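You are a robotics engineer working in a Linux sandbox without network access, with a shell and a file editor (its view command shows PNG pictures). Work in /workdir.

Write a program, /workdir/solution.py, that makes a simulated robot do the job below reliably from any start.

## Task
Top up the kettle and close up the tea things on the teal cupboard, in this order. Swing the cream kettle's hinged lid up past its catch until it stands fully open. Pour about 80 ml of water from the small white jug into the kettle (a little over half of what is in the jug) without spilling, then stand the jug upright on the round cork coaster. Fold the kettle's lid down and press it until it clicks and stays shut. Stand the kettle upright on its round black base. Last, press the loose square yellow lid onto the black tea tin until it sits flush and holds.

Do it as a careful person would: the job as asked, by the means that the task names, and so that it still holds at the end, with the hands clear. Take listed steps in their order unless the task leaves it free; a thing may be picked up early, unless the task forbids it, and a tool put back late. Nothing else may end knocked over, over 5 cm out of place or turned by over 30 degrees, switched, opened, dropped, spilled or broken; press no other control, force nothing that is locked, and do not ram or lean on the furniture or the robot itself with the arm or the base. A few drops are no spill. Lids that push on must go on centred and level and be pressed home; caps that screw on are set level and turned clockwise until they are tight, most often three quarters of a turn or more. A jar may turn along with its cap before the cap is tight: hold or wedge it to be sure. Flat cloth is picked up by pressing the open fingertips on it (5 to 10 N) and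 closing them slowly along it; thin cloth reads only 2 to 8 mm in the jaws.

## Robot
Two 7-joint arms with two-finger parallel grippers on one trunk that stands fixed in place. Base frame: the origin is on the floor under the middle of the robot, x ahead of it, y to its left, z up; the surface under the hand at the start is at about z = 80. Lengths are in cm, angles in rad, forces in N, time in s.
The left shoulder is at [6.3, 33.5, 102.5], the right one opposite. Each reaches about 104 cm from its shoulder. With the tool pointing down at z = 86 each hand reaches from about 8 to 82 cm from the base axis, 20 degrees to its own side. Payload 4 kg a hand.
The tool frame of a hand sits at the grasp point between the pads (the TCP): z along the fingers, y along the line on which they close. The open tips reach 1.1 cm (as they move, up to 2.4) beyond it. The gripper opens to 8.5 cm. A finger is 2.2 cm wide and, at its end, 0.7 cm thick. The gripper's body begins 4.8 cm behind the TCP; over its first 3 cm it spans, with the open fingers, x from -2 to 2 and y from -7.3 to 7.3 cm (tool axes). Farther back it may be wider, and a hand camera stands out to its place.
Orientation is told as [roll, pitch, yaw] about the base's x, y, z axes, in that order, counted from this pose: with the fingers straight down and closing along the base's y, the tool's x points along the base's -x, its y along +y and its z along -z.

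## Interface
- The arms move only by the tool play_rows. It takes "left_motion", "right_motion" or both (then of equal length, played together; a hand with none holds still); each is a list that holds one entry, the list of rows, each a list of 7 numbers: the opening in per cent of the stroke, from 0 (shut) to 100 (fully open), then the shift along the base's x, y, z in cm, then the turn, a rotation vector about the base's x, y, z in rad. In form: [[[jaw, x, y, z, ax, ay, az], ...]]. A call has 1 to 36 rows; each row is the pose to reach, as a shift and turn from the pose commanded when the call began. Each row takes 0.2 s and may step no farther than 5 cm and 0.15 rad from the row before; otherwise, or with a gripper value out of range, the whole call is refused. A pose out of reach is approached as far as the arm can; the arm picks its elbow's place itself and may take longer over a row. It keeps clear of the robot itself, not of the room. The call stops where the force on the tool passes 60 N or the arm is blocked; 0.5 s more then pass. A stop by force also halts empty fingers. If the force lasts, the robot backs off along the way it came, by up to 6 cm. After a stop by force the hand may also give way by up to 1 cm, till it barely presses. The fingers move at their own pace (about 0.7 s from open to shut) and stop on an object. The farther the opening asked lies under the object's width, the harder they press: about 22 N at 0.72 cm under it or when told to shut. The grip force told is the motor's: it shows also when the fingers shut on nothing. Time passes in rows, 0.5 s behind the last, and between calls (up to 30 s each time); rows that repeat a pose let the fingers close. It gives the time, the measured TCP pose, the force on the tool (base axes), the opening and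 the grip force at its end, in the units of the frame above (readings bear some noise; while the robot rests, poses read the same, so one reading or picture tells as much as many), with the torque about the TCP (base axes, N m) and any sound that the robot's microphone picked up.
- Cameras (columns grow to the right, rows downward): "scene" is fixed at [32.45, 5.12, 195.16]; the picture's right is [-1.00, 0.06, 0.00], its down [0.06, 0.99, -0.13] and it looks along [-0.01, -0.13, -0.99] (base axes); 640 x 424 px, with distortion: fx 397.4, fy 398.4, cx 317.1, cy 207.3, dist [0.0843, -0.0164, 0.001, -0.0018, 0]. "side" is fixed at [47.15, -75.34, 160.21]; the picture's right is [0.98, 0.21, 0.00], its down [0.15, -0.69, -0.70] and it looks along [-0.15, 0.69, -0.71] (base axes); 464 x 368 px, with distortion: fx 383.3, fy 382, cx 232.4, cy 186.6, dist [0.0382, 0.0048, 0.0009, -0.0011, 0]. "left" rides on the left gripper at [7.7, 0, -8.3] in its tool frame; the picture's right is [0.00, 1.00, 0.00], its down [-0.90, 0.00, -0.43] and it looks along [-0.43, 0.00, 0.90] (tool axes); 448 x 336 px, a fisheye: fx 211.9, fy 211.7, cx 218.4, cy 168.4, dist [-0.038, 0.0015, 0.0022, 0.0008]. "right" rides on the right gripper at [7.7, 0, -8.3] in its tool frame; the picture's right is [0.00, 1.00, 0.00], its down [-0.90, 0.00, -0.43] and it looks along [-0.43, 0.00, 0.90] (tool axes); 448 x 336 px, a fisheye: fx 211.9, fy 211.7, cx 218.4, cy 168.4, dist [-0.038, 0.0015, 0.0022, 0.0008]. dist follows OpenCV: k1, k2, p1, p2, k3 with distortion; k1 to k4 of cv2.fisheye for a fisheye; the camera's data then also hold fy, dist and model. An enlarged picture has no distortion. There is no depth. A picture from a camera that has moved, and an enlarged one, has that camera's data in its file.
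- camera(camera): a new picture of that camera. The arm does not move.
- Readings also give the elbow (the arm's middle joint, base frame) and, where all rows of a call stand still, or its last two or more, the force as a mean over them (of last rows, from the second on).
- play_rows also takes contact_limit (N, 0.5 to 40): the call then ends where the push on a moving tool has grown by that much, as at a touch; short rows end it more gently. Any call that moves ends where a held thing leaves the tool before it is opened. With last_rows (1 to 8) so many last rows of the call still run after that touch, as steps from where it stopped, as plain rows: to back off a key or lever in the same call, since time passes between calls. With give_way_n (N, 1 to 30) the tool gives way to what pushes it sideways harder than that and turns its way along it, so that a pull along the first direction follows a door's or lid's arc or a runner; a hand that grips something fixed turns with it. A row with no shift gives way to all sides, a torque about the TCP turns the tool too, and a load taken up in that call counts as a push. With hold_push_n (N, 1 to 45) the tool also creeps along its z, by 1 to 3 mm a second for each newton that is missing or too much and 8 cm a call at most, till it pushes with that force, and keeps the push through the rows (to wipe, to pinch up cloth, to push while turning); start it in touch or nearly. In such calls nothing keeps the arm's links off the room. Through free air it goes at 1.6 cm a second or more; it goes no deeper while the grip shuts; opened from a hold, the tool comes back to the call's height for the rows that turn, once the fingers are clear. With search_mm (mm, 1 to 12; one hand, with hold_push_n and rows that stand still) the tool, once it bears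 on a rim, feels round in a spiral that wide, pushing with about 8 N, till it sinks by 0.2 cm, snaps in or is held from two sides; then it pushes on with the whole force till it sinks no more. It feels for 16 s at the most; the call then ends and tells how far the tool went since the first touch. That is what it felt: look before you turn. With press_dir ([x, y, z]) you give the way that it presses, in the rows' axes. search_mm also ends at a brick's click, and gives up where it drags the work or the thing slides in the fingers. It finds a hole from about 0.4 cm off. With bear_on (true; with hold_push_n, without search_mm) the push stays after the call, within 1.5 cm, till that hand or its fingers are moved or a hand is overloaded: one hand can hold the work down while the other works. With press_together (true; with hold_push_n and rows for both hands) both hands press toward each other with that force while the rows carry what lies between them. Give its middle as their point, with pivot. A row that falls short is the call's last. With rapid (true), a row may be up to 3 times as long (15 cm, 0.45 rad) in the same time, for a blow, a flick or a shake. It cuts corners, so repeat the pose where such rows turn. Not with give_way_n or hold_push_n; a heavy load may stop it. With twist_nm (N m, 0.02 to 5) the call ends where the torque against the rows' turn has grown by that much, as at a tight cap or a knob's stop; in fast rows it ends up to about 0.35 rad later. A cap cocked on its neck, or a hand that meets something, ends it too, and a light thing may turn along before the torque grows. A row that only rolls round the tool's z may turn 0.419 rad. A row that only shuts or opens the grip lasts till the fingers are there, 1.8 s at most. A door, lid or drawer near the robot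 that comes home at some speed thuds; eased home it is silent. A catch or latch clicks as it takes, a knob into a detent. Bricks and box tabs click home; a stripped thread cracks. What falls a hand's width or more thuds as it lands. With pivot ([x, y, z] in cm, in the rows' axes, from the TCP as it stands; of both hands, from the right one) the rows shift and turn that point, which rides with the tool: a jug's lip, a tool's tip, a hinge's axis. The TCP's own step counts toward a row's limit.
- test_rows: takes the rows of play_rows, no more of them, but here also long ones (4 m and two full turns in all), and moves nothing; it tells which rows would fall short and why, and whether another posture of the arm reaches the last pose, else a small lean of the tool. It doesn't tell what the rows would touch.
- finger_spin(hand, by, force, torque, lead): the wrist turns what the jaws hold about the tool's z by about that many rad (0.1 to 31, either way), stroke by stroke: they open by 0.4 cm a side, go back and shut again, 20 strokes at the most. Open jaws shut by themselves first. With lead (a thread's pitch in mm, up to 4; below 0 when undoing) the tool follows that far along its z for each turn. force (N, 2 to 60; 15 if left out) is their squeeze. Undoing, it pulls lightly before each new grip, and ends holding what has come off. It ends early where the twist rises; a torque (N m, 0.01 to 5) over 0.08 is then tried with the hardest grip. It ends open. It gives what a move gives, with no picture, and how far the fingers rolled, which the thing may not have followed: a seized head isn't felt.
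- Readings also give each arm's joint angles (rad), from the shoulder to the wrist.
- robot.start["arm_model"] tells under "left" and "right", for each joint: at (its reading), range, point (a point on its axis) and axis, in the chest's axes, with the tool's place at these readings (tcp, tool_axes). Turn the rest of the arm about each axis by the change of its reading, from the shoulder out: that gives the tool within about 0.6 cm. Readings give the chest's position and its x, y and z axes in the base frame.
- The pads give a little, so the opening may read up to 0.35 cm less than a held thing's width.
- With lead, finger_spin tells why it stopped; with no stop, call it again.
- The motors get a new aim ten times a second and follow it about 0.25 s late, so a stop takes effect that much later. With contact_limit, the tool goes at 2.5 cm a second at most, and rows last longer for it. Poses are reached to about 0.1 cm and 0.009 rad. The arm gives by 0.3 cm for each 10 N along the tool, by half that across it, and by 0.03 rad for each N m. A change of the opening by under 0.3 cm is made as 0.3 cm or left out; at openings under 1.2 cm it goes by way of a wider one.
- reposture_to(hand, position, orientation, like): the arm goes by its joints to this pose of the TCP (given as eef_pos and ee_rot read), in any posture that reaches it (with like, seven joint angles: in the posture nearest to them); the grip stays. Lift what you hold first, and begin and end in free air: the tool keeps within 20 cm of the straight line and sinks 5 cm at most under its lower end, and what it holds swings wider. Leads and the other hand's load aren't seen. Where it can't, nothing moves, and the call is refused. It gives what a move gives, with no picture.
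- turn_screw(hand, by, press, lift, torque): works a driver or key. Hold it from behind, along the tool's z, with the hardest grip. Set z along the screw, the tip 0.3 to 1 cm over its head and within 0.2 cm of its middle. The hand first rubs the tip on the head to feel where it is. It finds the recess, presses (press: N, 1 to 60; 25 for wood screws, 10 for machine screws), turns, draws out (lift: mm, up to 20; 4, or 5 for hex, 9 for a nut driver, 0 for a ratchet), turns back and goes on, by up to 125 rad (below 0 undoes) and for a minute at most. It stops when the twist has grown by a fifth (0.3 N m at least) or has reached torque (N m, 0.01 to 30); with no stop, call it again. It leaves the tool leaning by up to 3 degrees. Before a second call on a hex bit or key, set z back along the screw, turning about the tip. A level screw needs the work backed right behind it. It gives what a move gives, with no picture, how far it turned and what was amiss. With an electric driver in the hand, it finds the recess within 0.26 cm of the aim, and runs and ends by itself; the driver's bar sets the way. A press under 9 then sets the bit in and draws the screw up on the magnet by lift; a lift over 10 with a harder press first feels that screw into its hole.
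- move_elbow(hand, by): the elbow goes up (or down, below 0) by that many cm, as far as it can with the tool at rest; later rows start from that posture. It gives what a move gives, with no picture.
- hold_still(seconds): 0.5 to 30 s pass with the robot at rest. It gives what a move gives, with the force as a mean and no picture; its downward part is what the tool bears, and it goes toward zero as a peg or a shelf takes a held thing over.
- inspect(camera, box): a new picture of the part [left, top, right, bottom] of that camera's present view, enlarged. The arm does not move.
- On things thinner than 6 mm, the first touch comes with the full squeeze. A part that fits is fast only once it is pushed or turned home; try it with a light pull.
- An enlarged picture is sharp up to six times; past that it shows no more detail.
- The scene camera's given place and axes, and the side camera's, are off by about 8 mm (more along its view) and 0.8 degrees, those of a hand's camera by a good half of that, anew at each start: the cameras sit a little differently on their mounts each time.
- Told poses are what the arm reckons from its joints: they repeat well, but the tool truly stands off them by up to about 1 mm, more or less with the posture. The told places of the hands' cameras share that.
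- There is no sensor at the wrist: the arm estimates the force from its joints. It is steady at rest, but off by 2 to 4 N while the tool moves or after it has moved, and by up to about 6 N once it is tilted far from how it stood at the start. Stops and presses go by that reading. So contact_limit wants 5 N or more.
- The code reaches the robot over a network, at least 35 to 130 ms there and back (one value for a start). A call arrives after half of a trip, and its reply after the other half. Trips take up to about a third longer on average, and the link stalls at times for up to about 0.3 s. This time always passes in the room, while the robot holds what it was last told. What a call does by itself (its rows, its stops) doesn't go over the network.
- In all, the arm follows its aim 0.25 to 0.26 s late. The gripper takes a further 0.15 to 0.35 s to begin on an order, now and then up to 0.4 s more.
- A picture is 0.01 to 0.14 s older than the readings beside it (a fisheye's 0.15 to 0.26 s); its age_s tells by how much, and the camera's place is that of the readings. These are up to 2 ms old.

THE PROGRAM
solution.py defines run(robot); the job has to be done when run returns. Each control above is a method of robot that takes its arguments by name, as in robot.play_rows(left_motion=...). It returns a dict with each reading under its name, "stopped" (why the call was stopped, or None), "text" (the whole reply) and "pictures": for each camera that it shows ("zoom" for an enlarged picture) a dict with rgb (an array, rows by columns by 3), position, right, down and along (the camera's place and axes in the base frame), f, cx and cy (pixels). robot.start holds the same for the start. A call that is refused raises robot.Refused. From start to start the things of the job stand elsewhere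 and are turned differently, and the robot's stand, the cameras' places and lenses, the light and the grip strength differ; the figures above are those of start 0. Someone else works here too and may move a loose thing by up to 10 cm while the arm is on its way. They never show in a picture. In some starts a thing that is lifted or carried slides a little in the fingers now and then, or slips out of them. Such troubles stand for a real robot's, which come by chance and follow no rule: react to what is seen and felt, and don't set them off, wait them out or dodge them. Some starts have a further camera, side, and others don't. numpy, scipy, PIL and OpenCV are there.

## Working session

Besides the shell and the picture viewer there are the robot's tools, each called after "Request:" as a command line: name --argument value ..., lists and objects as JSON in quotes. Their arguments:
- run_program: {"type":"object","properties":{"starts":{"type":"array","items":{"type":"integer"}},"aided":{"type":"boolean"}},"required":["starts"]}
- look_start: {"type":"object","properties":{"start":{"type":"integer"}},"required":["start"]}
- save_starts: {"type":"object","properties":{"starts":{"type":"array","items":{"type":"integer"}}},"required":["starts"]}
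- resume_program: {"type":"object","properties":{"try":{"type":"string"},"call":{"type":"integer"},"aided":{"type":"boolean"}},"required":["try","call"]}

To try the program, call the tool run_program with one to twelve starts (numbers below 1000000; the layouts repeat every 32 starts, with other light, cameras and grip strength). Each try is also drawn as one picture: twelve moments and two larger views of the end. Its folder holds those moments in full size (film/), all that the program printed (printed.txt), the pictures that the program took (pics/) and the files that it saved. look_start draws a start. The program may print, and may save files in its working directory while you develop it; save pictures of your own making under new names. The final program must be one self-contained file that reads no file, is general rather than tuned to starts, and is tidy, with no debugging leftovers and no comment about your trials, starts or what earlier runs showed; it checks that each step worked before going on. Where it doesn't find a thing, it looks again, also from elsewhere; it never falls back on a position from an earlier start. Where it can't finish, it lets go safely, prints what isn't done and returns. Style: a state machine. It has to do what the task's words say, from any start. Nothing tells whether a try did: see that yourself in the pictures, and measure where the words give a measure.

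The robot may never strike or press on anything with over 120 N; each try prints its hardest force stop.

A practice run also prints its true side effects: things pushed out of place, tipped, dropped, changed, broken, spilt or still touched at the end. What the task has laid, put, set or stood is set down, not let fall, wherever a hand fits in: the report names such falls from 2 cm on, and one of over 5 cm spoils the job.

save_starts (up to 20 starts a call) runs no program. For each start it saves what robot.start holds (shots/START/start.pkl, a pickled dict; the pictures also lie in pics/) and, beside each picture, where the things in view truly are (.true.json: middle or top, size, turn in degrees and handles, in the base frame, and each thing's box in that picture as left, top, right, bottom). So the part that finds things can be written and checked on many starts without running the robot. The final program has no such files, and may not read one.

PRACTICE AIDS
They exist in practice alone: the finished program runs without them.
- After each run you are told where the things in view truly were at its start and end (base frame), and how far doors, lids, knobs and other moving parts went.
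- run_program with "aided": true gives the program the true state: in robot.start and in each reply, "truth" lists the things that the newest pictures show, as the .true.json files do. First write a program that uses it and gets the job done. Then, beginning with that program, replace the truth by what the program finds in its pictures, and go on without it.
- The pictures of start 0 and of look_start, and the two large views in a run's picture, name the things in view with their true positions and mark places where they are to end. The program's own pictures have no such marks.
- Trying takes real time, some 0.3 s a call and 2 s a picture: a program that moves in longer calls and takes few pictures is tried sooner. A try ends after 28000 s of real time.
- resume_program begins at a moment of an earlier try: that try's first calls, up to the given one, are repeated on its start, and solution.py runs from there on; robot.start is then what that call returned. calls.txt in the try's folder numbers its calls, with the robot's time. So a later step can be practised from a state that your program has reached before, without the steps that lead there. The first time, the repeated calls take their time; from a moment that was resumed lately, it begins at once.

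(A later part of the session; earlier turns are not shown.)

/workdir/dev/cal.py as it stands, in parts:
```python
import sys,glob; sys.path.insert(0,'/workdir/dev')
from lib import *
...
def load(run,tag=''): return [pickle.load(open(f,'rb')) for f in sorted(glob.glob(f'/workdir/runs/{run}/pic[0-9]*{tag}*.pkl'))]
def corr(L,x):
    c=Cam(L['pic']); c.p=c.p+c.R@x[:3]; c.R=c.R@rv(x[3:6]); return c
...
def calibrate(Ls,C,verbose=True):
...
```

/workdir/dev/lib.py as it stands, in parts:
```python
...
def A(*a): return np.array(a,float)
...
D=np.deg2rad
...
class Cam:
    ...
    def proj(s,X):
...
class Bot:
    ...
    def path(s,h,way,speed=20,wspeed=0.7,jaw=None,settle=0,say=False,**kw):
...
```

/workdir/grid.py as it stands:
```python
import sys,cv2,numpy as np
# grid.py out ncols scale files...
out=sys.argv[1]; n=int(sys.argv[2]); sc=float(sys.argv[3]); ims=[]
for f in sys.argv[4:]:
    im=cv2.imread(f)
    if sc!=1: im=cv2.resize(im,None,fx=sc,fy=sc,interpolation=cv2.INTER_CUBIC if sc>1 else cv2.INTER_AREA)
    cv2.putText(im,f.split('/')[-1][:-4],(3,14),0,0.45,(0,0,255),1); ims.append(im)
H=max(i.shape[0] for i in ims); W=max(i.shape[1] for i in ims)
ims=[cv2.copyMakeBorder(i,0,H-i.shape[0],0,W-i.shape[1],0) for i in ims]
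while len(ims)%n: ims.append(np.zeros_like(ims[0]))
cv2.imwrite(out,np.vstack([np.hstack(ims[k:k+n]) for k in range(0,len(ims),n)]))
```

```bash
cd /workdir; ls runs/005_start25/pics/*zoom.png | wc -l;  python3 grid.py v/a.png 4 1 $(ls runs/005_start25/pics/*zoom.png | sed -n 3,14p); python3 grid.py v/b.png 4 1 $(ls runs/005_start25/pics/*zoom.png | sed -n 15,30p); grep -v note runs/005_start25/printed.txt | cut -c1-200; ls runs/005_start25/*.pkl
```

```text
26
jug [ 40.78  10.4  103.7 ]
 left t 6.3 p [40.81, 10.39, 103.73] r [0.0, 0.002, 0.002] F [-1.1, 0.4, 1.2] M [-0.13, -0.15, 0.22] gap 8.51 gf 0.0 q [0.464, 0.276, -0.145, 1.567, 0.04, 1.302, 2.527]
jug [ 28.706  10.409 101.375]
 left t 9.6 p [28.64, 10.43, 101.41] r [-0.002, -0.351, 0.005] F [-1.6, -1.8, -0.4] M [0.2, -0.22, 0.14] gap 8.51 gf 0.0 q [0.668, -0.056, -0.382, 2.084, 0.347, 0.96, 1.906]
jug [33.215 28.682 93.526]
 left t 15.4 p [33.19, 28.72, 93.51] r [-0.002, 0.749, 1.566] F [-1.3, -1.9, 0.7] M [0.35, -0.11, 0.4] gap 8.51 gf 0.1 q [-0.061, 0.384, 0.635, 2.213, -0.785, 1.323, 2.782]
jug [33.217 32.275 87.656]
 left t 19.7 p [33.14, 32.24, 87.72] r [0.0, 1.098, 1.571] F [-4.8, -1.3, 0.4] M [0.28, -0.46, 0.92] gap 8.51 gf 0.0 q [-0.696, 0.789, 0.119, 2.089, -0.754, 1.347, 3.007]
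jug [ 33.209  22.281 100.758]
 left t 24.6 p [33.2, 22.27, 100.83] r [0.0, 0.299, 1.567] F [-1.3, -1.5, 0.6] M [0.26, -0.21, 0.3] gap 8.51 gf 0.1 q [-0.281, -0.01, -0.33, 2.047, -0.337, 1.114, 1.676]
jug [ 30.598  10.412 105.239]
 left t 29.5 p [30.62, 10.38, 105.25] r [0.002, -0.302, 3.14] F [-1.0, -0.3, 0.0] M [0.05, -0.06, 0.2] gap 8.51 gf 0.0 q [0.173, 0.297, -0.552, 1.58, -0.044, 1.534, -0.716]
lid [48.364 27.    93.943]
 left t 37.8 p [48.3, 27.01, 93.96] r [-0.002, 0.0, 0.0] F [-0.4, -1.3, 1.9] M [0.18, 0.04, 0.27] gap 8.51 gf 0.1 q [-0.588, 0.703, -1.208, 1.709, 0.695, 1.23, 2.351]
lid [37.784 27.016 93.57 ]
   stop None at [37.78 27.02 98.38] aim [37.784 27.016 93.57 ]
 left t 42.6 p [37.78, 27.02, 98.38] r [-0.004, -0.703, 0.002] F [-2.1, -0.2, -0.4] M [-0.03, -0.38, 0.1] gap 8.51 gf 0.0 q [-1.484, 0.387, -2.225, 2.534, 1.36, 0.742, 1.414]
tin [ 64.764  18.4   104.243]
   stop None at [ 63.57  18.55 107.76] aim [ 64.764  18.4   104.243]
 left t 47.2 p [63.57, 18.55, 107.76] r [-0.028, -0.105, 0.035] F [-56.3, -5.6, 0.0] M [0.1, -5.09, -0.78] gap 8.51 gf 0.1 q [-0.14, 0.841, -1.171, 0.848, 0.824, 1.698, 2.466]
tin [ 50.942  18.42  100.613]
   stop None at [52.13 18.28 97.14] aim [ 50.942  18.42  100.613]
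 left t 50.8 p [52.13, 18.28, 97.14] r [0.051, -0.592, -0.04] F [-2.7, 1.0, 0.2] M [-0.33, -0.4, 0.01] gap 8.51 gf 0.0 q [-0.368, 0.461, -1.157, 2.047, 1.265, 0.829, 1.625]
kettle [ 58.532  -8.5   115.448]
   stop None at [ 57.3   -3.27 113.92] aim [ 58.532  -8.5   115.448]
 left t 54.8 p [57.3, -3.27, 113.92] r [0.005, -0.113, -0.004] F [-1.5, 1.7, -2.0] M [-0.27, -0.22, 0.01] gap 8.51 gf 0.0 q [0.627, 0.955, -0.969, 0.073, 1.014, 2.059, 2.491]
base [ 55.365 -34.6   103.085]
 right t 61.9 p [55.36, -34.6, 103.1] r [0.0, -0.002, -0.002] F [0.7, 1.0, -0.2] M [-0.08, 0.07, 0.02] gap 8.51 gf 0.1 q [2.438, -0.717, 1.892, 1.342, 0.674, 1.539, 2.663]
base [ 38.921 -34.578  97.885]
   stop None at [ 38.9  -34.55  99.97] aim [ 38.921 -34.578  97.885]
 right t 65.7 p [38.9, -34.55, 99.97] r [-0.003, -0.7, 0.002] F [0.0, 2.1, -0.8] M [-0.29, 0.02, -0.22] gap 8.51 gf 0.0 q [1.185, -0.545, 0.756, 2.531, 1.194, 0.654, 1.892]
kettle [ 52.886 -27.002 105.123]
 right t 71.3 p [52.94, -27.03, 105.16] r [0.157, 0.888, -1.499] F [-0.9, 1.2, 1.8] M [-0.32, 0.11, 0.09] gap 8.51 gf 0.0 q [2.011, -0.86, 1.81, 1.611, -0.066, 1.098, 1.585]
kettle [ 54.417 -36.719  94.309]
 right t 74.8 p [54.44, -36.73, 94.32] r [0.283, 1.133, -1.396] F [-1.3, 1.2, 1.6] M [-0.38, 0.18, 0.04] gap 8.51 gf 0.0 q [1.916, -1.274, 1.899, 1.499, 0.01, 1.176, 1.855]
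runs/005_start25/pic000_finger.pkl
runs/005_start25/pic001_finger.pkl
runs/005_start25/pic002_jug.pkl
runs/005_start25/pic003_jug.pkl
runs/005_start25/pic004_jug.pkl
runs/005_start25/pic005_jug.pkl
runs/005_start25/pic006_kettle.pkl
runs/005_start25/pic007_jug.pkl
runs/005_start25/pic008_jug.pkl
runs/005_start25/pic009_lid.pkl
runs/005_start25/pic010_lid.pkl
runs/005_start25/pic011_tin.pkl
runs/005_start25/pic012_tin.pkl
runs/005_start25/pic013_kettle.pkl
runs/005_start25/pic014_kettle.pkl
runs/005_start25/pic015_base.pkl
runs/005_start25/pic016_base.pkl
runs/005_start25/pic017_kettle.pkl
runs/005_start25/pic018_kettle.pkl
runs/005_start25/pic019_kettle.pkl
runs/005_start25/pic020_kettle.pkl
runs/005_start25/pic021_hand.pkl
runs/005_start25/pic022_hand.pkl
runs/005_start25/pic023_hand.pkl
runs/005_start25/pic024_hand.pkl
runs/005_start25/pic025_hand.pkl
```

View /workdir/v/a.png

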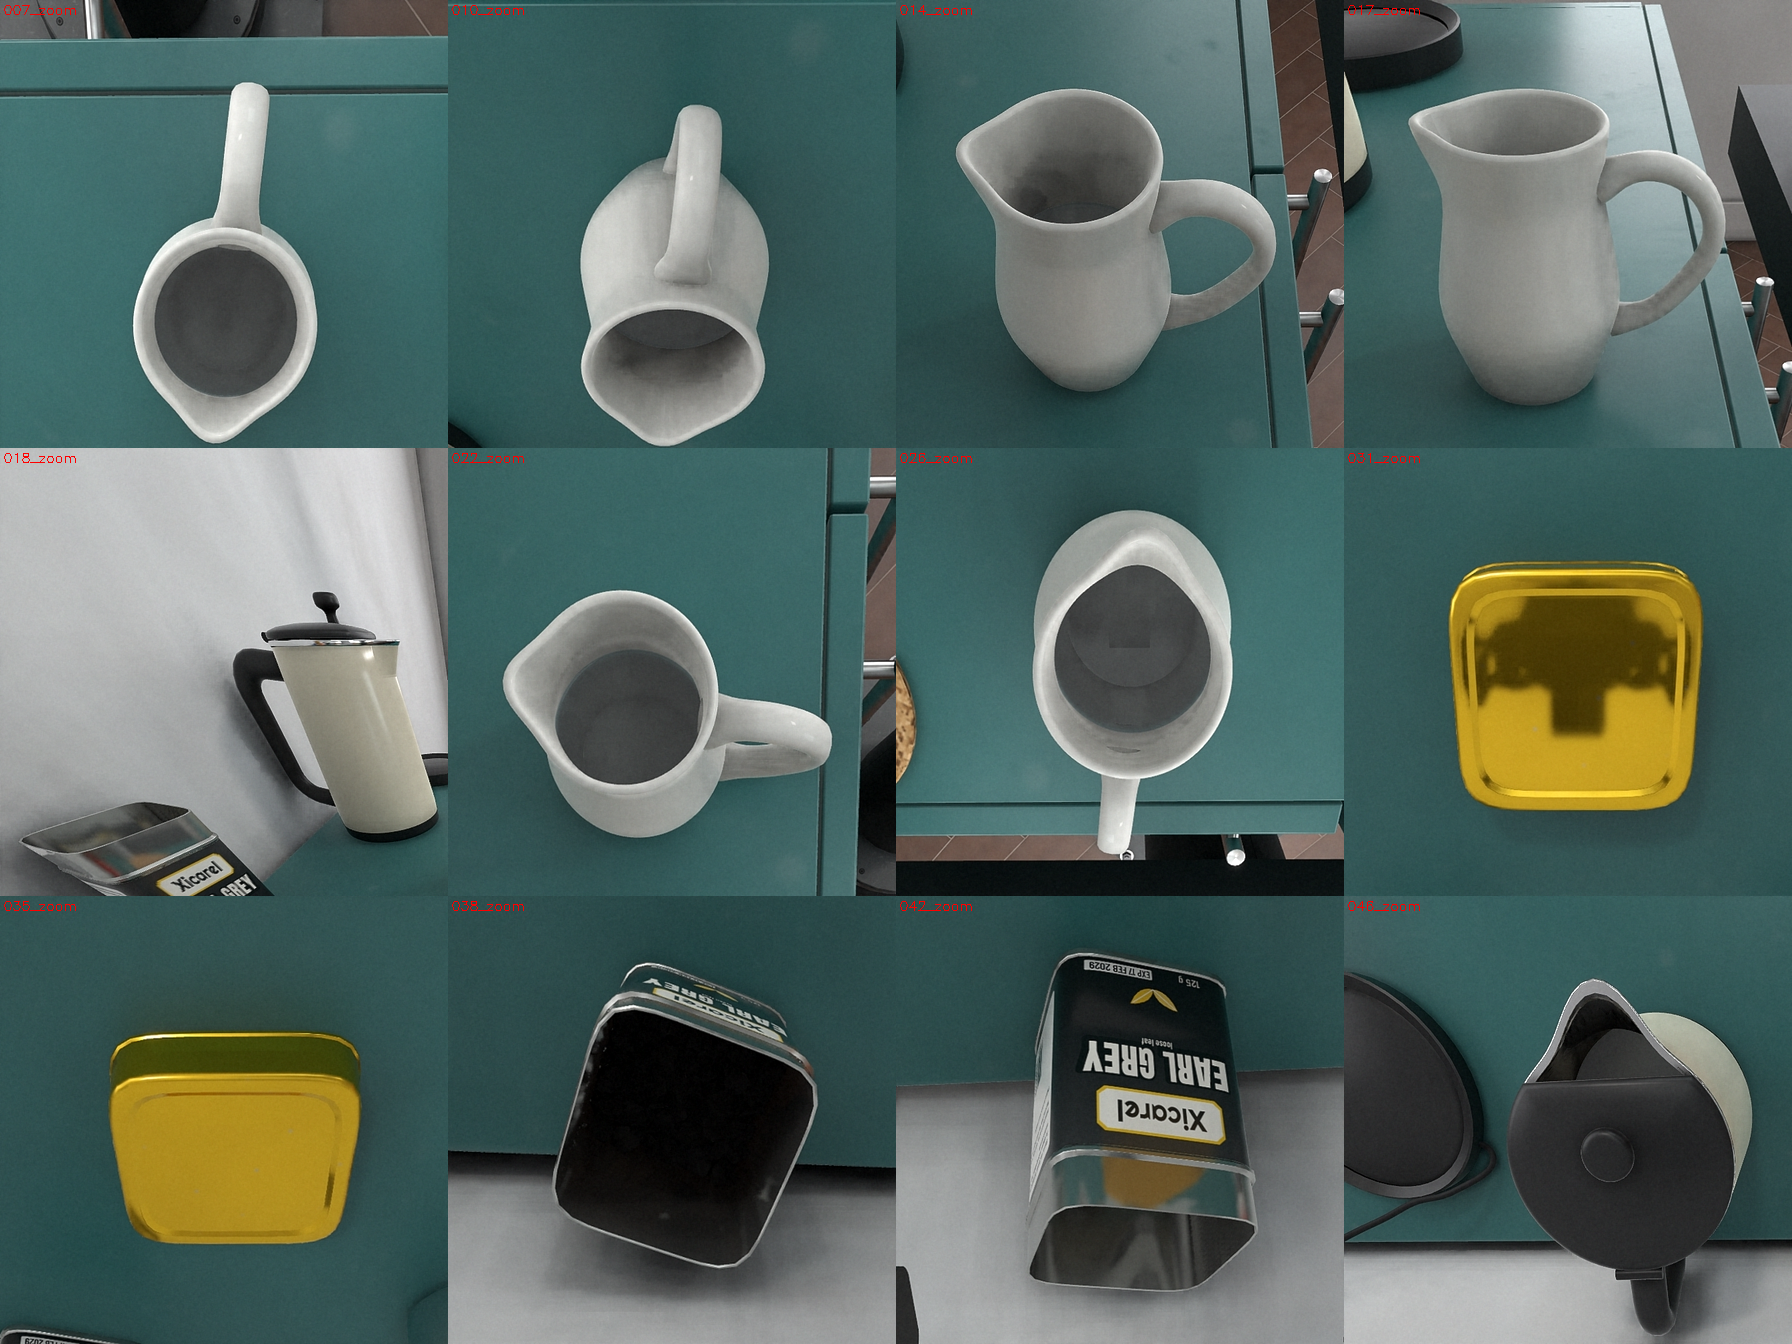

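View /workdir/v/b.png

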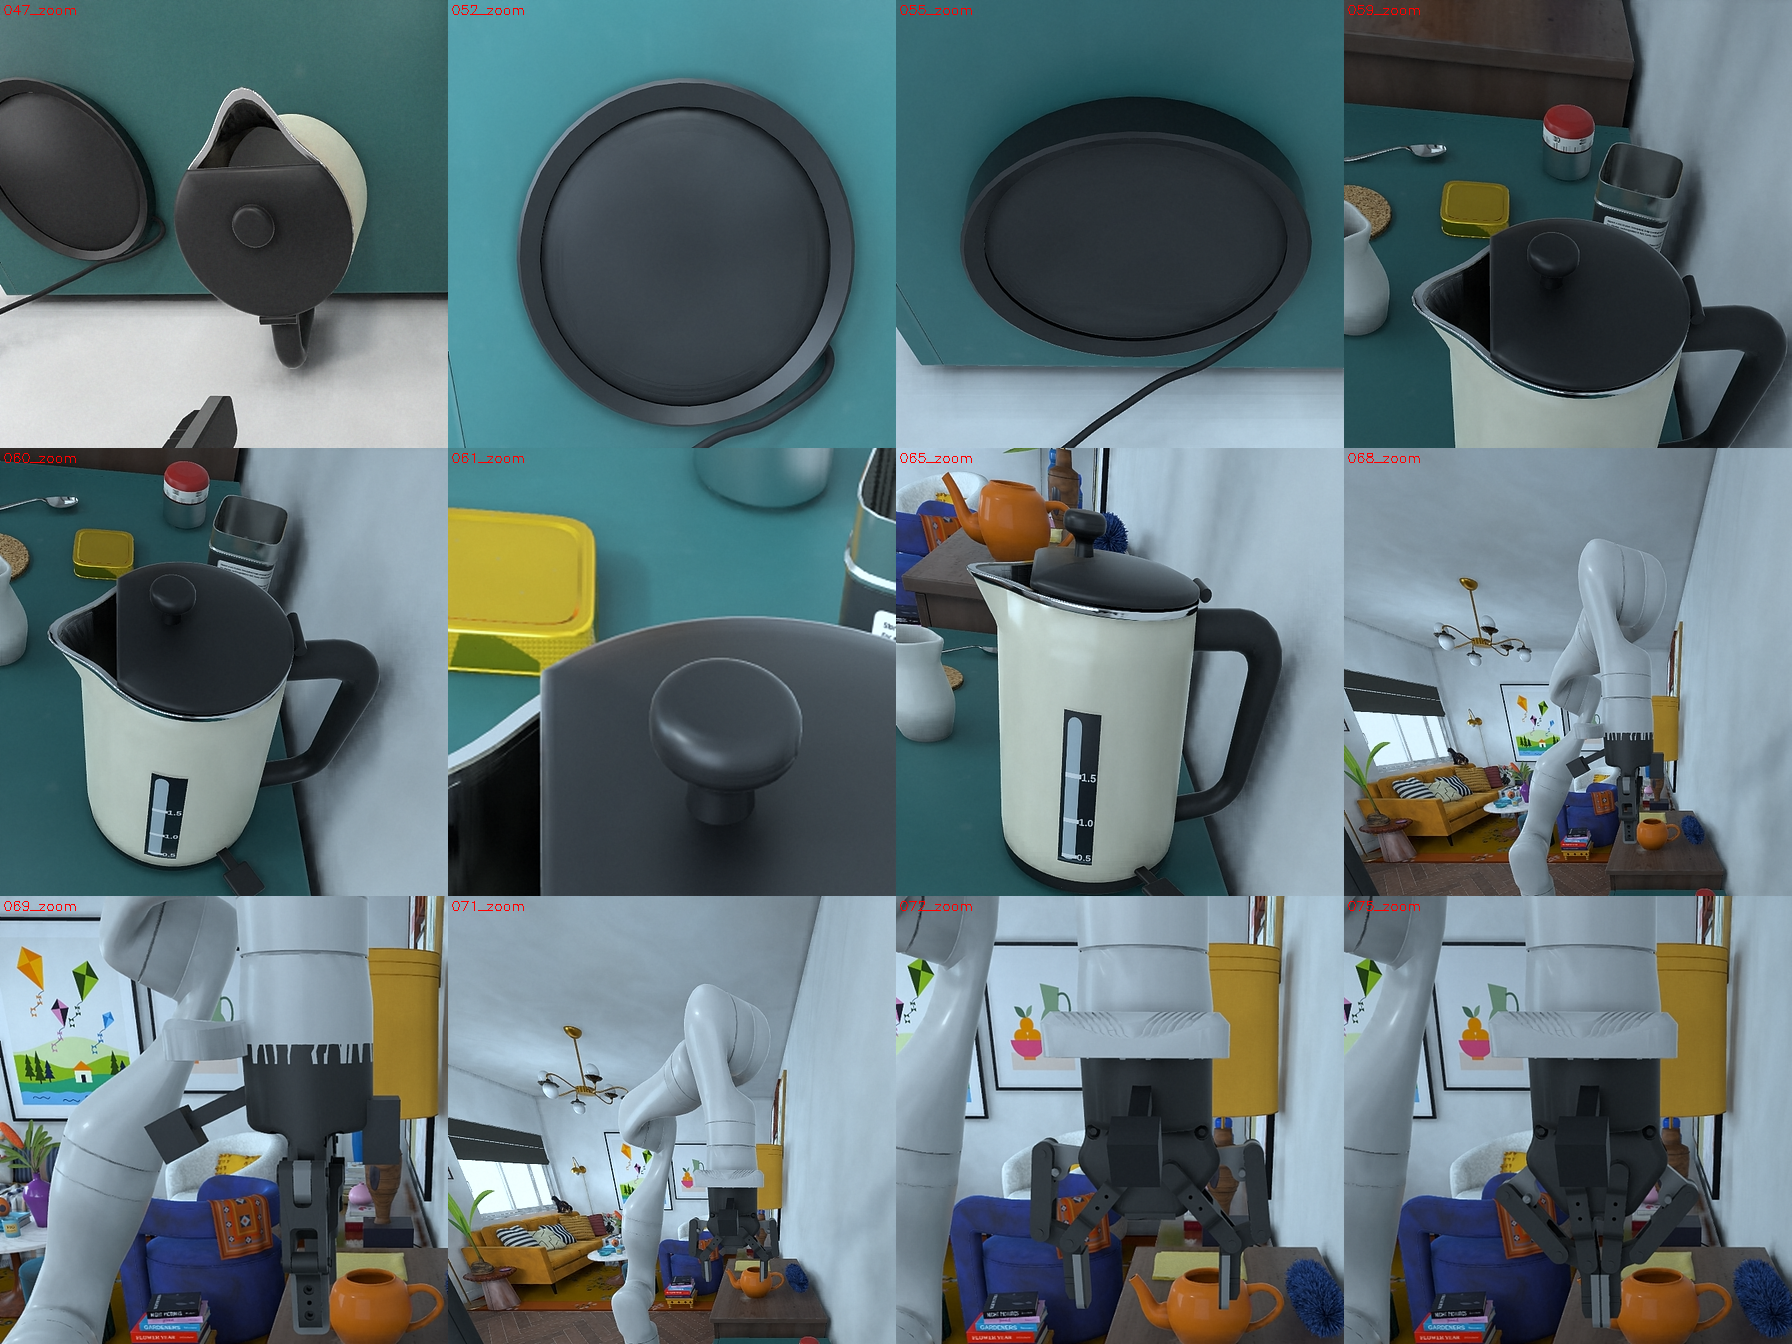

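```bash
cd /workdir; cat > dev/meas.py <<'E'
import sys; sys.path.insert(0,'/workdir/dev')
from cal import *
def plane(c,O,U,V,ur,vr,res=0.03,step=1,gain=1):
    u=np.arange(ur[0],ur[1],res); v=np.arange(vr[1],vr[0],-res); UU,VV=np.meshgrid(u,v)
    P=np.array(O,float)+UU[...,None]*np.array(U,float)+VV[...,None]*np.array(V,float); uv=c.proj(P).astype(np.float32)
    im=cv2.remap(c.rgb,uv[...,0],uv[...,1],cv2.INTER_CUBIC)[...,::-1]; im=(255*(im/255.)**(1/gain)).astype(np.uint8).copy(); ov=im.copy()
    for a in np.arange(np.ceil(ur[0]/step)*step,ur[1],step):
        x=int(round((a-ur[0])/res)); cv2.line(ov,(x,0),(x,im.shape[0]),(0,0,255) if a==0 else (0,255,255),1); cv2.putText(im,'%g'%a,(x+2,12),0,.4,(0,0,255),1);cv2.putText(ov,'%g'%a,(x+2,12),0,.4,(0,0,255),1)
    for a in np.arange(np.ceil(vr[0]/step)*step,vr[1],step):
        y=int(round((vr[1]-a)/res)); cv2.line(ov,(0,y),(im.shape[1],y),(0,0,255) if a==0 else (0,255,255),1); cv2.putText(im,'%g'%a,(2,y-2),0,.4,(0,0,255),1);cv2.putText(ov,'%g'%a,(2,y-2),0,.4,(0,0,255),1)
    return cv2.addWeighted(im,.65,ov,.35,0)
def sheet(ims,out,n=None):
    n=n or len(ims); ims=list(ims)
    H=max(i.shape[0] for i in ims); W=max(i.shape[1] for i in ims)
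    if n==len(ims): cv2.imwrite(out,np.hstack([cv2.copyMakeBorder(i,0,H-i.shape[0],0,4,0) for i in ims])); return
    ims=[cv2.copyMakeBorder(i,0,H-i.shape[0],0,W-i.shape[1],0) for i in ims]
    while len(ims)%n: ims.append(np.zeros_like(ims[0]))
    cv2.imwrite(out,np.vstack([np.hstack(ims[k:k+n]) for k in range(0,len(ims),n)]))
E
cat > t.py <<'E'
import sys; sys.path.insert(0,'/workdir/dev')
from meas import *
L=load('005_start25'); x=np.load('runs/004_start25/x.npy'); z=np.zeros(6)
ims=[]
for k,ax in [(21,0),(23,1),(25,1)]:
    p,R=L[k]['pose']['left']
    if k==21: U=R[:,0]
    else: U=R[:,1]
    if k==21: ims.append(plane(corr(L[22],z),p,-U,-R[:,2],(-12,8),(-4,22),.035,gain=1.6))
    else: ims.append(plane(corr(L[k+(k==23)],z),p,U,-R[:,2],(-8,8),(-4,22),.035,gain=1.6))
sheet(ims,'v/a.png')
c=corr(L[5],x); y=D(173); U=A(np.cos(y),np.sin(y),0); J=A(33.2,10.4,80)-1.2*U
ims=[plane(c,J,U,A(0,0,1),(-5,9),(-1,11),.025),plane(corr(L[4],x),J,U,A(0,0,1),(-5,9),(-1,11),.025),plane(corr(L[2],x),J+A(0,0,10),U,np.cross([0,0,1],U),(-6,8),(-5,5),.025)]
sheet(ims,'v/b.png')
E
python3 t.py
```

```text
(no output)
```

View /workdir/v/a.png

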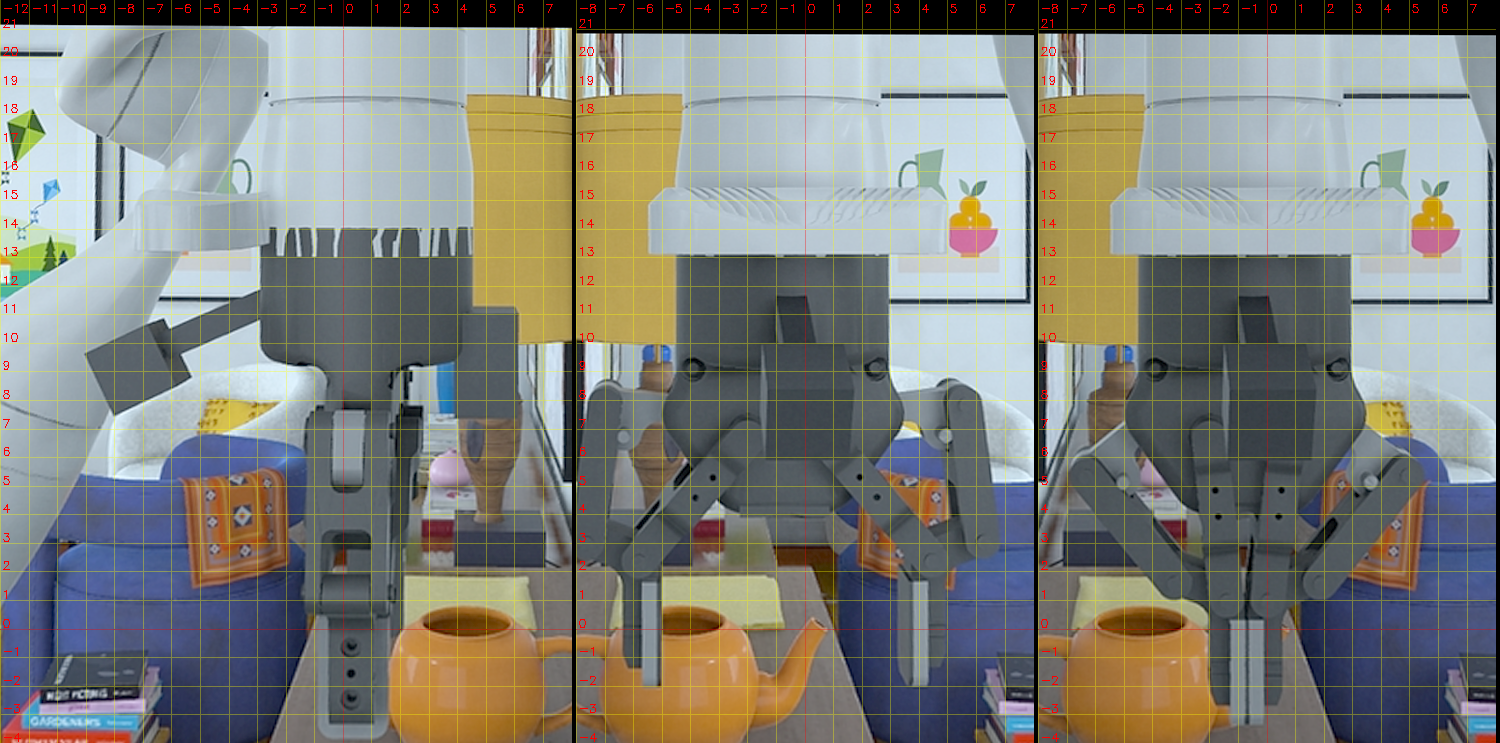

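View /workdir/v/b.png

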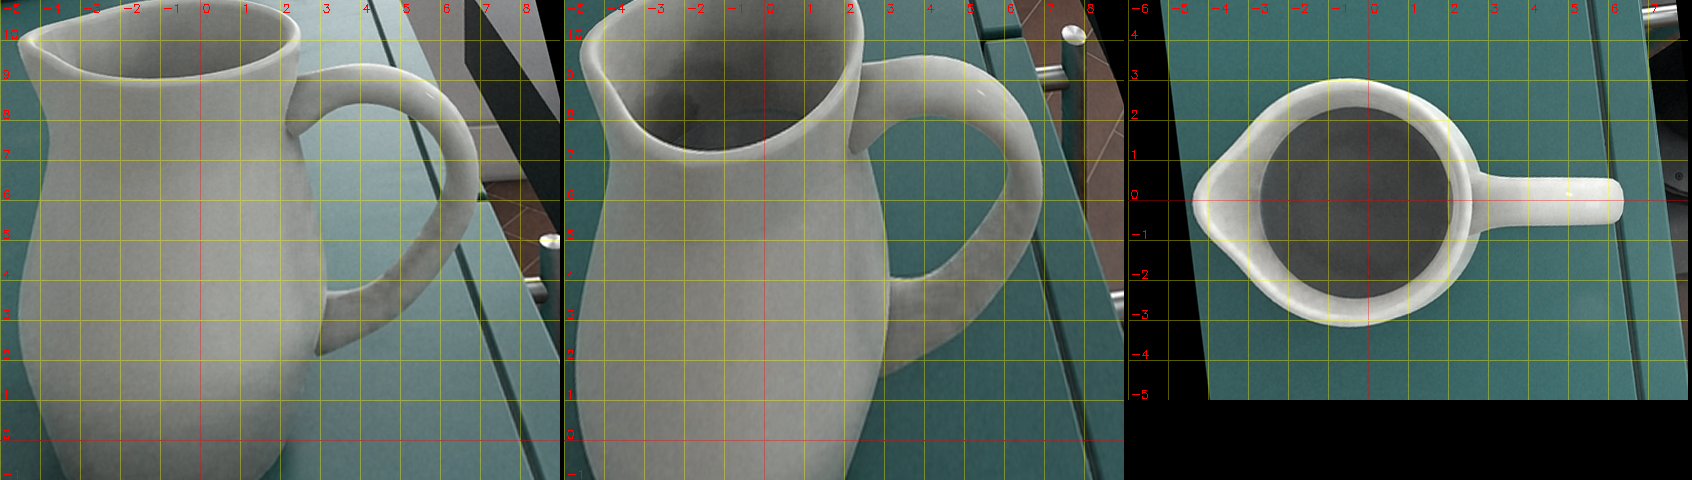

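```bash
cd /workdir; cat > t.py <<'E'
import sys; sys.path.insert(0,'/workdir/dev')
from meas import *
L=load('005_start25'); x=np.load('runs/004_start25/x.npy'); z=np.zeros(6)
for l in L[:22:2]:
    c=Cam(l['pic']); p,R=l['pose'][l['cam']]; print(l['cam'],R.T@(c.p-p),(R.T@c.R).ravel()[[0,2,4,5]])
for i in range(0,32,3):
    s=pickle.load(open(f'shots/{i}/start.pkl','rb'))
    for h in('left','right'):
        c=Cam(s['pictures'][h]); p=np.array(s[h+'_eef_pos']); R=Rot.from_euler('xyz',s[h+'_ee_rot']).as_matrix()@R0
        print(i,h,R.T@(c.p-p),(R.T@c.R).ravel()[[0,2,4,5]],c.f,c.c,c.rgb.shape)
L=load('004_start25','finger'); ims=[]
for l,s in zip(L,(-1,1)):
    p,R=l['pose']['left']; c=corr(l,x)
    ims.append(plane(c,p+1.1*R[:,0],R[:,1],R[:,2],sorted((s*3,s*6.5)),(-4,2),.01,step=.25,gain=1.5))
sheet(ims,'v/a.png')
E
python3 t.py
```

```text
right [ 7.65   0.067 -8.37 ] [-0.001 -0.43  -0.001 -0.001]
left [ 7.787  0.036 -8.424] [-0.001 -0.431 -0.001  0.   ]
left [ 7.766  0.053 -8.455] [ 0.    -0.432  0.     0.   ]
left [ 7.79   0.089 -8.421] [-0.    -0.431 -0.001  0.001]
left [ 7.556 -0.059 -8.46 ] [ 0.    -0.43   0.001 -0.001]
left [ 7.611  0.029 -8.482] [-0.    -0.429 -0.001  0.002]
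left [ 7.666  0.049 -8.489] [-0.001 -0.43  -0.001 -0.   ]
left [ 7.734  0.038 -8.476] [ 0.    -0.43  -0.001  0.002]
right [ 7.568  0.067 -8.323] [-0.001 -0.429 -0.001  0.   ]
right [ 7.786  0.071 -8.3  ] [-0.001 -0.43  -0.001 -0.001]
right [ 7.817  0.062 -8.286] [-0.    -0.431  0.    -0.001]
0 left [ 7.72 -0.06 -8.41] [-0.001 -0.43   0.    -0.002] [211.9 211.7] [218.4 168.4] (336, 448, 3)
0 right [ 7.737  0.021 -8.335] [-0.001 -0.429 -0.    -0.002] [211.9 211.7] [218.4 168.4] (336, 448, 3)
3 left [ 7.75 -0.08 -8.47] [-0.   -0.43 -0.   -0.  ] [211.9 211.7] [218.4 168.4] (336, 448, 3)
3 right [ 7.72  0.08 -8.41] [ 0.    -0.429 -0.     0.   ] [211.9 211.7] [218.4 168.4] (336, 448, 3)
6 left [ 7.78  0.03 -8.45] [ 0.001 -0.43   0.001  0.001] [211.9 211.7] [218.4 168.4] (336, 448, 3)
6 right [ 7.65   0.069 -8.39 ] [ 0.   -0.43  0.   -0.  ] [211.9 211.7] [218.4 168.4] (336, 448, 3)
9 left [ 7.8  -0.07 -8.5 ] [-0.001 -0.43  -0.001  0.001] [211.9 211.7] [218.4 168.4] (336, 448, 3)
9 right [ 7.757  0.064 -8.425] [-0.002 -0.431 -0.002  0.   ] [211.9 211.7] [218.4 168.4] (336, 448, 3)
12 left [ 7.63  0.   -8.45] [-0.    -0.43   0.    -0.001] [211.9 211.7] [218.4 168.4] (336, 448, 3)
12 right [ 7.72 -0.04 -8.39] [-0.   -0.43 -0.    0.  ] [211.9 211.7] [218.4 168.4] (336, 448, 3)
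15 left [ 7.6  -0.05 -8.51] [-0.    -0.431  0.001 -0.002] [211.9 211.7] [218.4 168.4] (336, 448, 3)
15 right [ 7.71 -0.07 -8.42] [ 0.001 -0.431  0.002 -0.001] [211.9 211.7] [218.4 168.4] (336, 448, 3)
18 left [ 7.8   0.09 -8.38] [-0.    -0.432  0.    -0.002] [211.9 211.7] [218.4 168.4] (336, 448, 3)
18 right [ 7.62 -0.01 -8.36] [-0.    -0.431  0.001 -0.002] [211.9 211.7] [218.4 168.4] (336, 448, 3)
21 left [ 7.65  0.03 -8.41] [ 0.    -0.429 -0.     0.001] [211.9 211.7] [218.4 168.4] (336, 448, 3)
21 right [ 7.67 -0.06 -8.24] [-0.    -0.429 -0.001  0.001] [211.9 211.7] [218.4 168.4] (336, 448, 3)
24 left [ 7.708 -0.086 -8.465] [-0.001 -0.429 -0.001  0.   ] [211.9 211.7] [218.4 168.4] (336, 448, 3)
24 right [ 7.747  0.045 -8.415] [-0.001 -0.429 -0.001 -0.001] [211.9 211.7] [218.4 168.4] (336, 448, 3)
27 left [ 7.613  0.06  -8.475] [ 0.    -0.429  0.    -0.   ] [211.9 211.7] [218.4 168.4] (336, 448, 3)
27 right [ 7.63 -0.05 -8.39] [ 0.    -0.43   0.001 -0.001] [211.9 211.7] [218.4 168.4] (336, 448, 3)
30 left [ 7.63   0.047 -8.47 ] [-0.    -0.431 -0.001  0.001] [211.9 211.7] [218.4 168.4] (336, 448, 3)
30 right [ 7.7  -0.09 -8.38] [ 0.    -0.431 -0.001  0.002] [211.9 211.7] [218.4 168.4] (336, 448, 3)
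```

View /workdir/v/a.png

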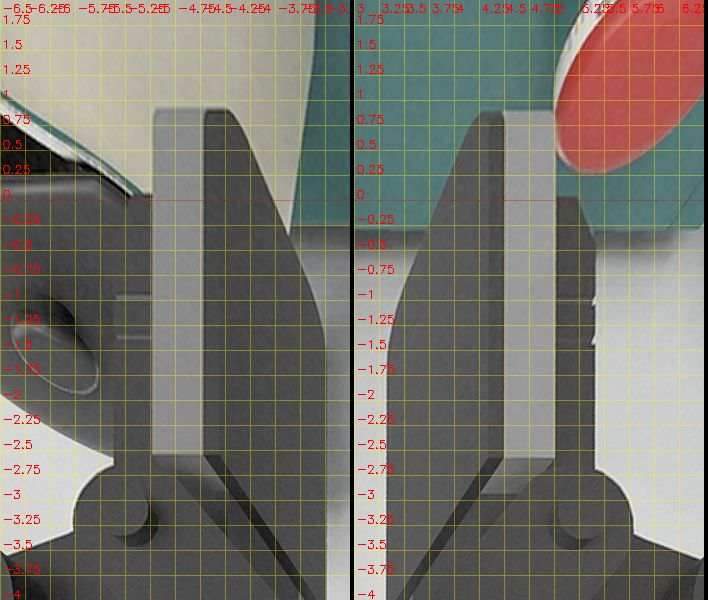

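```bash
cd /workdir; cat > dev/fit.py <<'E'
import sys; sys.path.insert(0,'/workdir/dev')
from meas import *
from scipy.ndimage import map_coordinates, gaussian_filter1d
def sample(img,uv): return map_coordinates(img,[uv[...,1],uv[...,0]],order=1,mode='constant',cval=np.nan)
def find_edges(img,uv,n,reach):
    s=np.arange(-reach-2,reach+2.01,.5); t=np.stack([-n[:,1],n[:,0]],-1)
    pr=np.mean([sample(img,uv[:,None]+s[:,None]*n[:,None]+k*t[:,None]) for k in(-1.5,0,1.5)],0)
    g=np.nan_to_num(-gaussian_filter1d(pr,1.6,axis=1,order=1)*2)[:,3:-3]; s=s[3:-3]
    i=np.clip(g.argmax(1),1,len(s)-2); r=np.arange(len(g)); a,b,c=g[r,i-1],g[r,i],g[r,i+1]
    ok=(b>=a)&(b>=c)&(b>0); off=s[i]+.25*(a-c)/np.where(ok,a+c-2*b-1e-9,1)
    return off,np.where(ok,b,0)
def seg(a,b,n,out):
    P=np.linspace(a,b,n); return P,np.tile(np.array(out,float),(n,1))
def pads():
    S=[]
    for s in(-1,1):
        S+=[seg((1.1,s*4.475,-2.4),(1.1,s*4.475,.4),20,(0,-s,0)),seg((1.1,s*4.985,-2.4),(1.1,s*4.985,-.2),20,(0,s,0)),seg((1.1,s*4.55,-2.57),(1.1,s*4.9,-2.57),6,(0,0,-1))]
    return np.vstack([a for a,b in S]),np.vstack([b for a,b in S])
def padcal(Ls,x0=np.zeros(6),draw=None):
    P,N=pads(); x=x0.copy(); h=Ls[0]['cam']
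    W=[(l['pose'][h][0]+P@l['pose'][h][1].T,N@l['pose'][h][1].T) for l in Ls]
    G=[np.log(cv2.cvtColor(l['pic']['rgb'],cv2.COLOR_RGB2GRAY).astype(np.float32)+10) for l in Ls]
    sh=[]
    for l,(X,M),g,side in zip(Ls,W,G,(-1,1)):
        c=corr(l,x); m=P[:,1]*side>0; best=[]
        gb=cv2.GaussianBlur(g,(0,0),1.5); d=np.stack(np.meshgrid(np.arange(-90,91,2.),np.arange(-90,91,2.)),-1).reshape(-1,1,2)
        sc=np.nan_to_num(np.clip(sample(gb,c.proj(X[m]-.09*M[m])+d)-sample(gb,c.proj(X[m]+.09*M[m])+d),-.3,.3)); w=np.where(abs(N[m][:,2])>0,2,1)
        k=(sc*w).sum(1).argmax(); sh.append((m,c.proj(X[m])+d[k]))
    x=least_squares(lambda x:np.r_[np.concatenate([(corr(l,x).proj(X[m])-t).ravel() for l,(X,M),(m,t) in zip(Ls,W,sh)])*.1,x[:3]/.5,x[3:]/.008],x).x
    for reach in(7,4,2):
        O=[]
        for l,(X,M),g,(m,_) in zip(Ls,W,G,sh):
            c=corr(l,x); uv=c.proj(X[m]); T=np.cross(M[m],l['pose'][h][1][:,0]); t=c.proj(X[m]+.01*T)-uv; n=np.stack([t[:,1],-t[:,0]],-1); n/=np.linalg.norm(n,axis=1,keepdims=True)
            n*=np.sign(((c.proj(X[m]+.01*M[m])-uv)*n).sum(1))[:,None]
            off,st=find_edges(g,uv,n,reach); k=st>.02; O.append((l,X[m][k],(uv+off[:,None]*n)[k],n[k]))
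        f=lambda x:np.r_[np.concatenate([((corr(l,x).proj(X)-e)*n).sum(1) for l,X,e,n in O])/.5,x[:3]/.5,x[3:]/.008]
        o=least_squares(f,x,loss='soft_l1'); x=o.x
    return x,np.median(abs(o.fun[:-6]))*.5,len(o.fun)-6
if __name__=='__main__':
    for run in('004_start25','005_start25'):
        x,e,n=padcal(load(run,'finger')); print(x[:3],np.rad2deg(x[3:]),e,n); np.save(f'runs/{run}/xp.npy',x)
E
python3 dev/fit.py
cat > t.py <<'E'
import sys; sys.path.insert(0,'/workdir/dev')
from fit import *
import cal
Ls=load('004_start25','coaster'); C=Ls[0]['truth']['coaster']['centre']
for l in Ls:
    p,R=l['pose']['left']; l['pic']['position']=p+R@A(7.7,0,-8.4)
calibrate(Ls,C)
L=load('005_start25'); x=np.load('runs/005_start25/xp.npy');xl=np.load('runs/004_start25/x.npy')
y=D(2); U=A(np.cos(y),np.sin(y),0); K=A(54.3,-8.5,80); Z=A(0,0,1)
sheet([plane(corr(L[20],x),K,U,Z,(-9,15),(-2,25),.035,gain=1.6),plane(corr(L[17],x),K,U,Z,(-9,15),(12,25),.035,gain=1.6)],'v/a.png')
V=np.cross(Z,U)
sheet([plane(corr(L[13],xl),K+19.9*Z,U,V,(-9,13),(-8,8),.035,gain=1.6),plane(corr(L[17],x),K+19.9*Z,U,V,(-9,13),(-8,8),.035,gain=1.6),plane(corr(L[15],x),A(52,-34.6,82.3),A(1,0,0),A(0,1,0),(-10,10),(-10,10),.035,gain=1.6)],'v/b.png')
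E
python3 t.py
```

```text
[ 0.105  0.017 -0.681] [-0.041 -0.713 -0.235] 0.029635862540822927 92
[-0.672 -0.52  -0.714] [ 0.383 -0.013 -0.391] 0.04030947502994195 92
t [ 0.122  0.038 -0.628] deg [ 0.044 -0.644 -0.004] rms 0.020163592602963243
[[ 0.023  0.    -0.01  -0.041 -0.02   0.004  0.015  0.007  0.021]
 [-0.012 -0.     0.005 -0.012  0.006  0.04   0.008  0.006 -0.042]]
```

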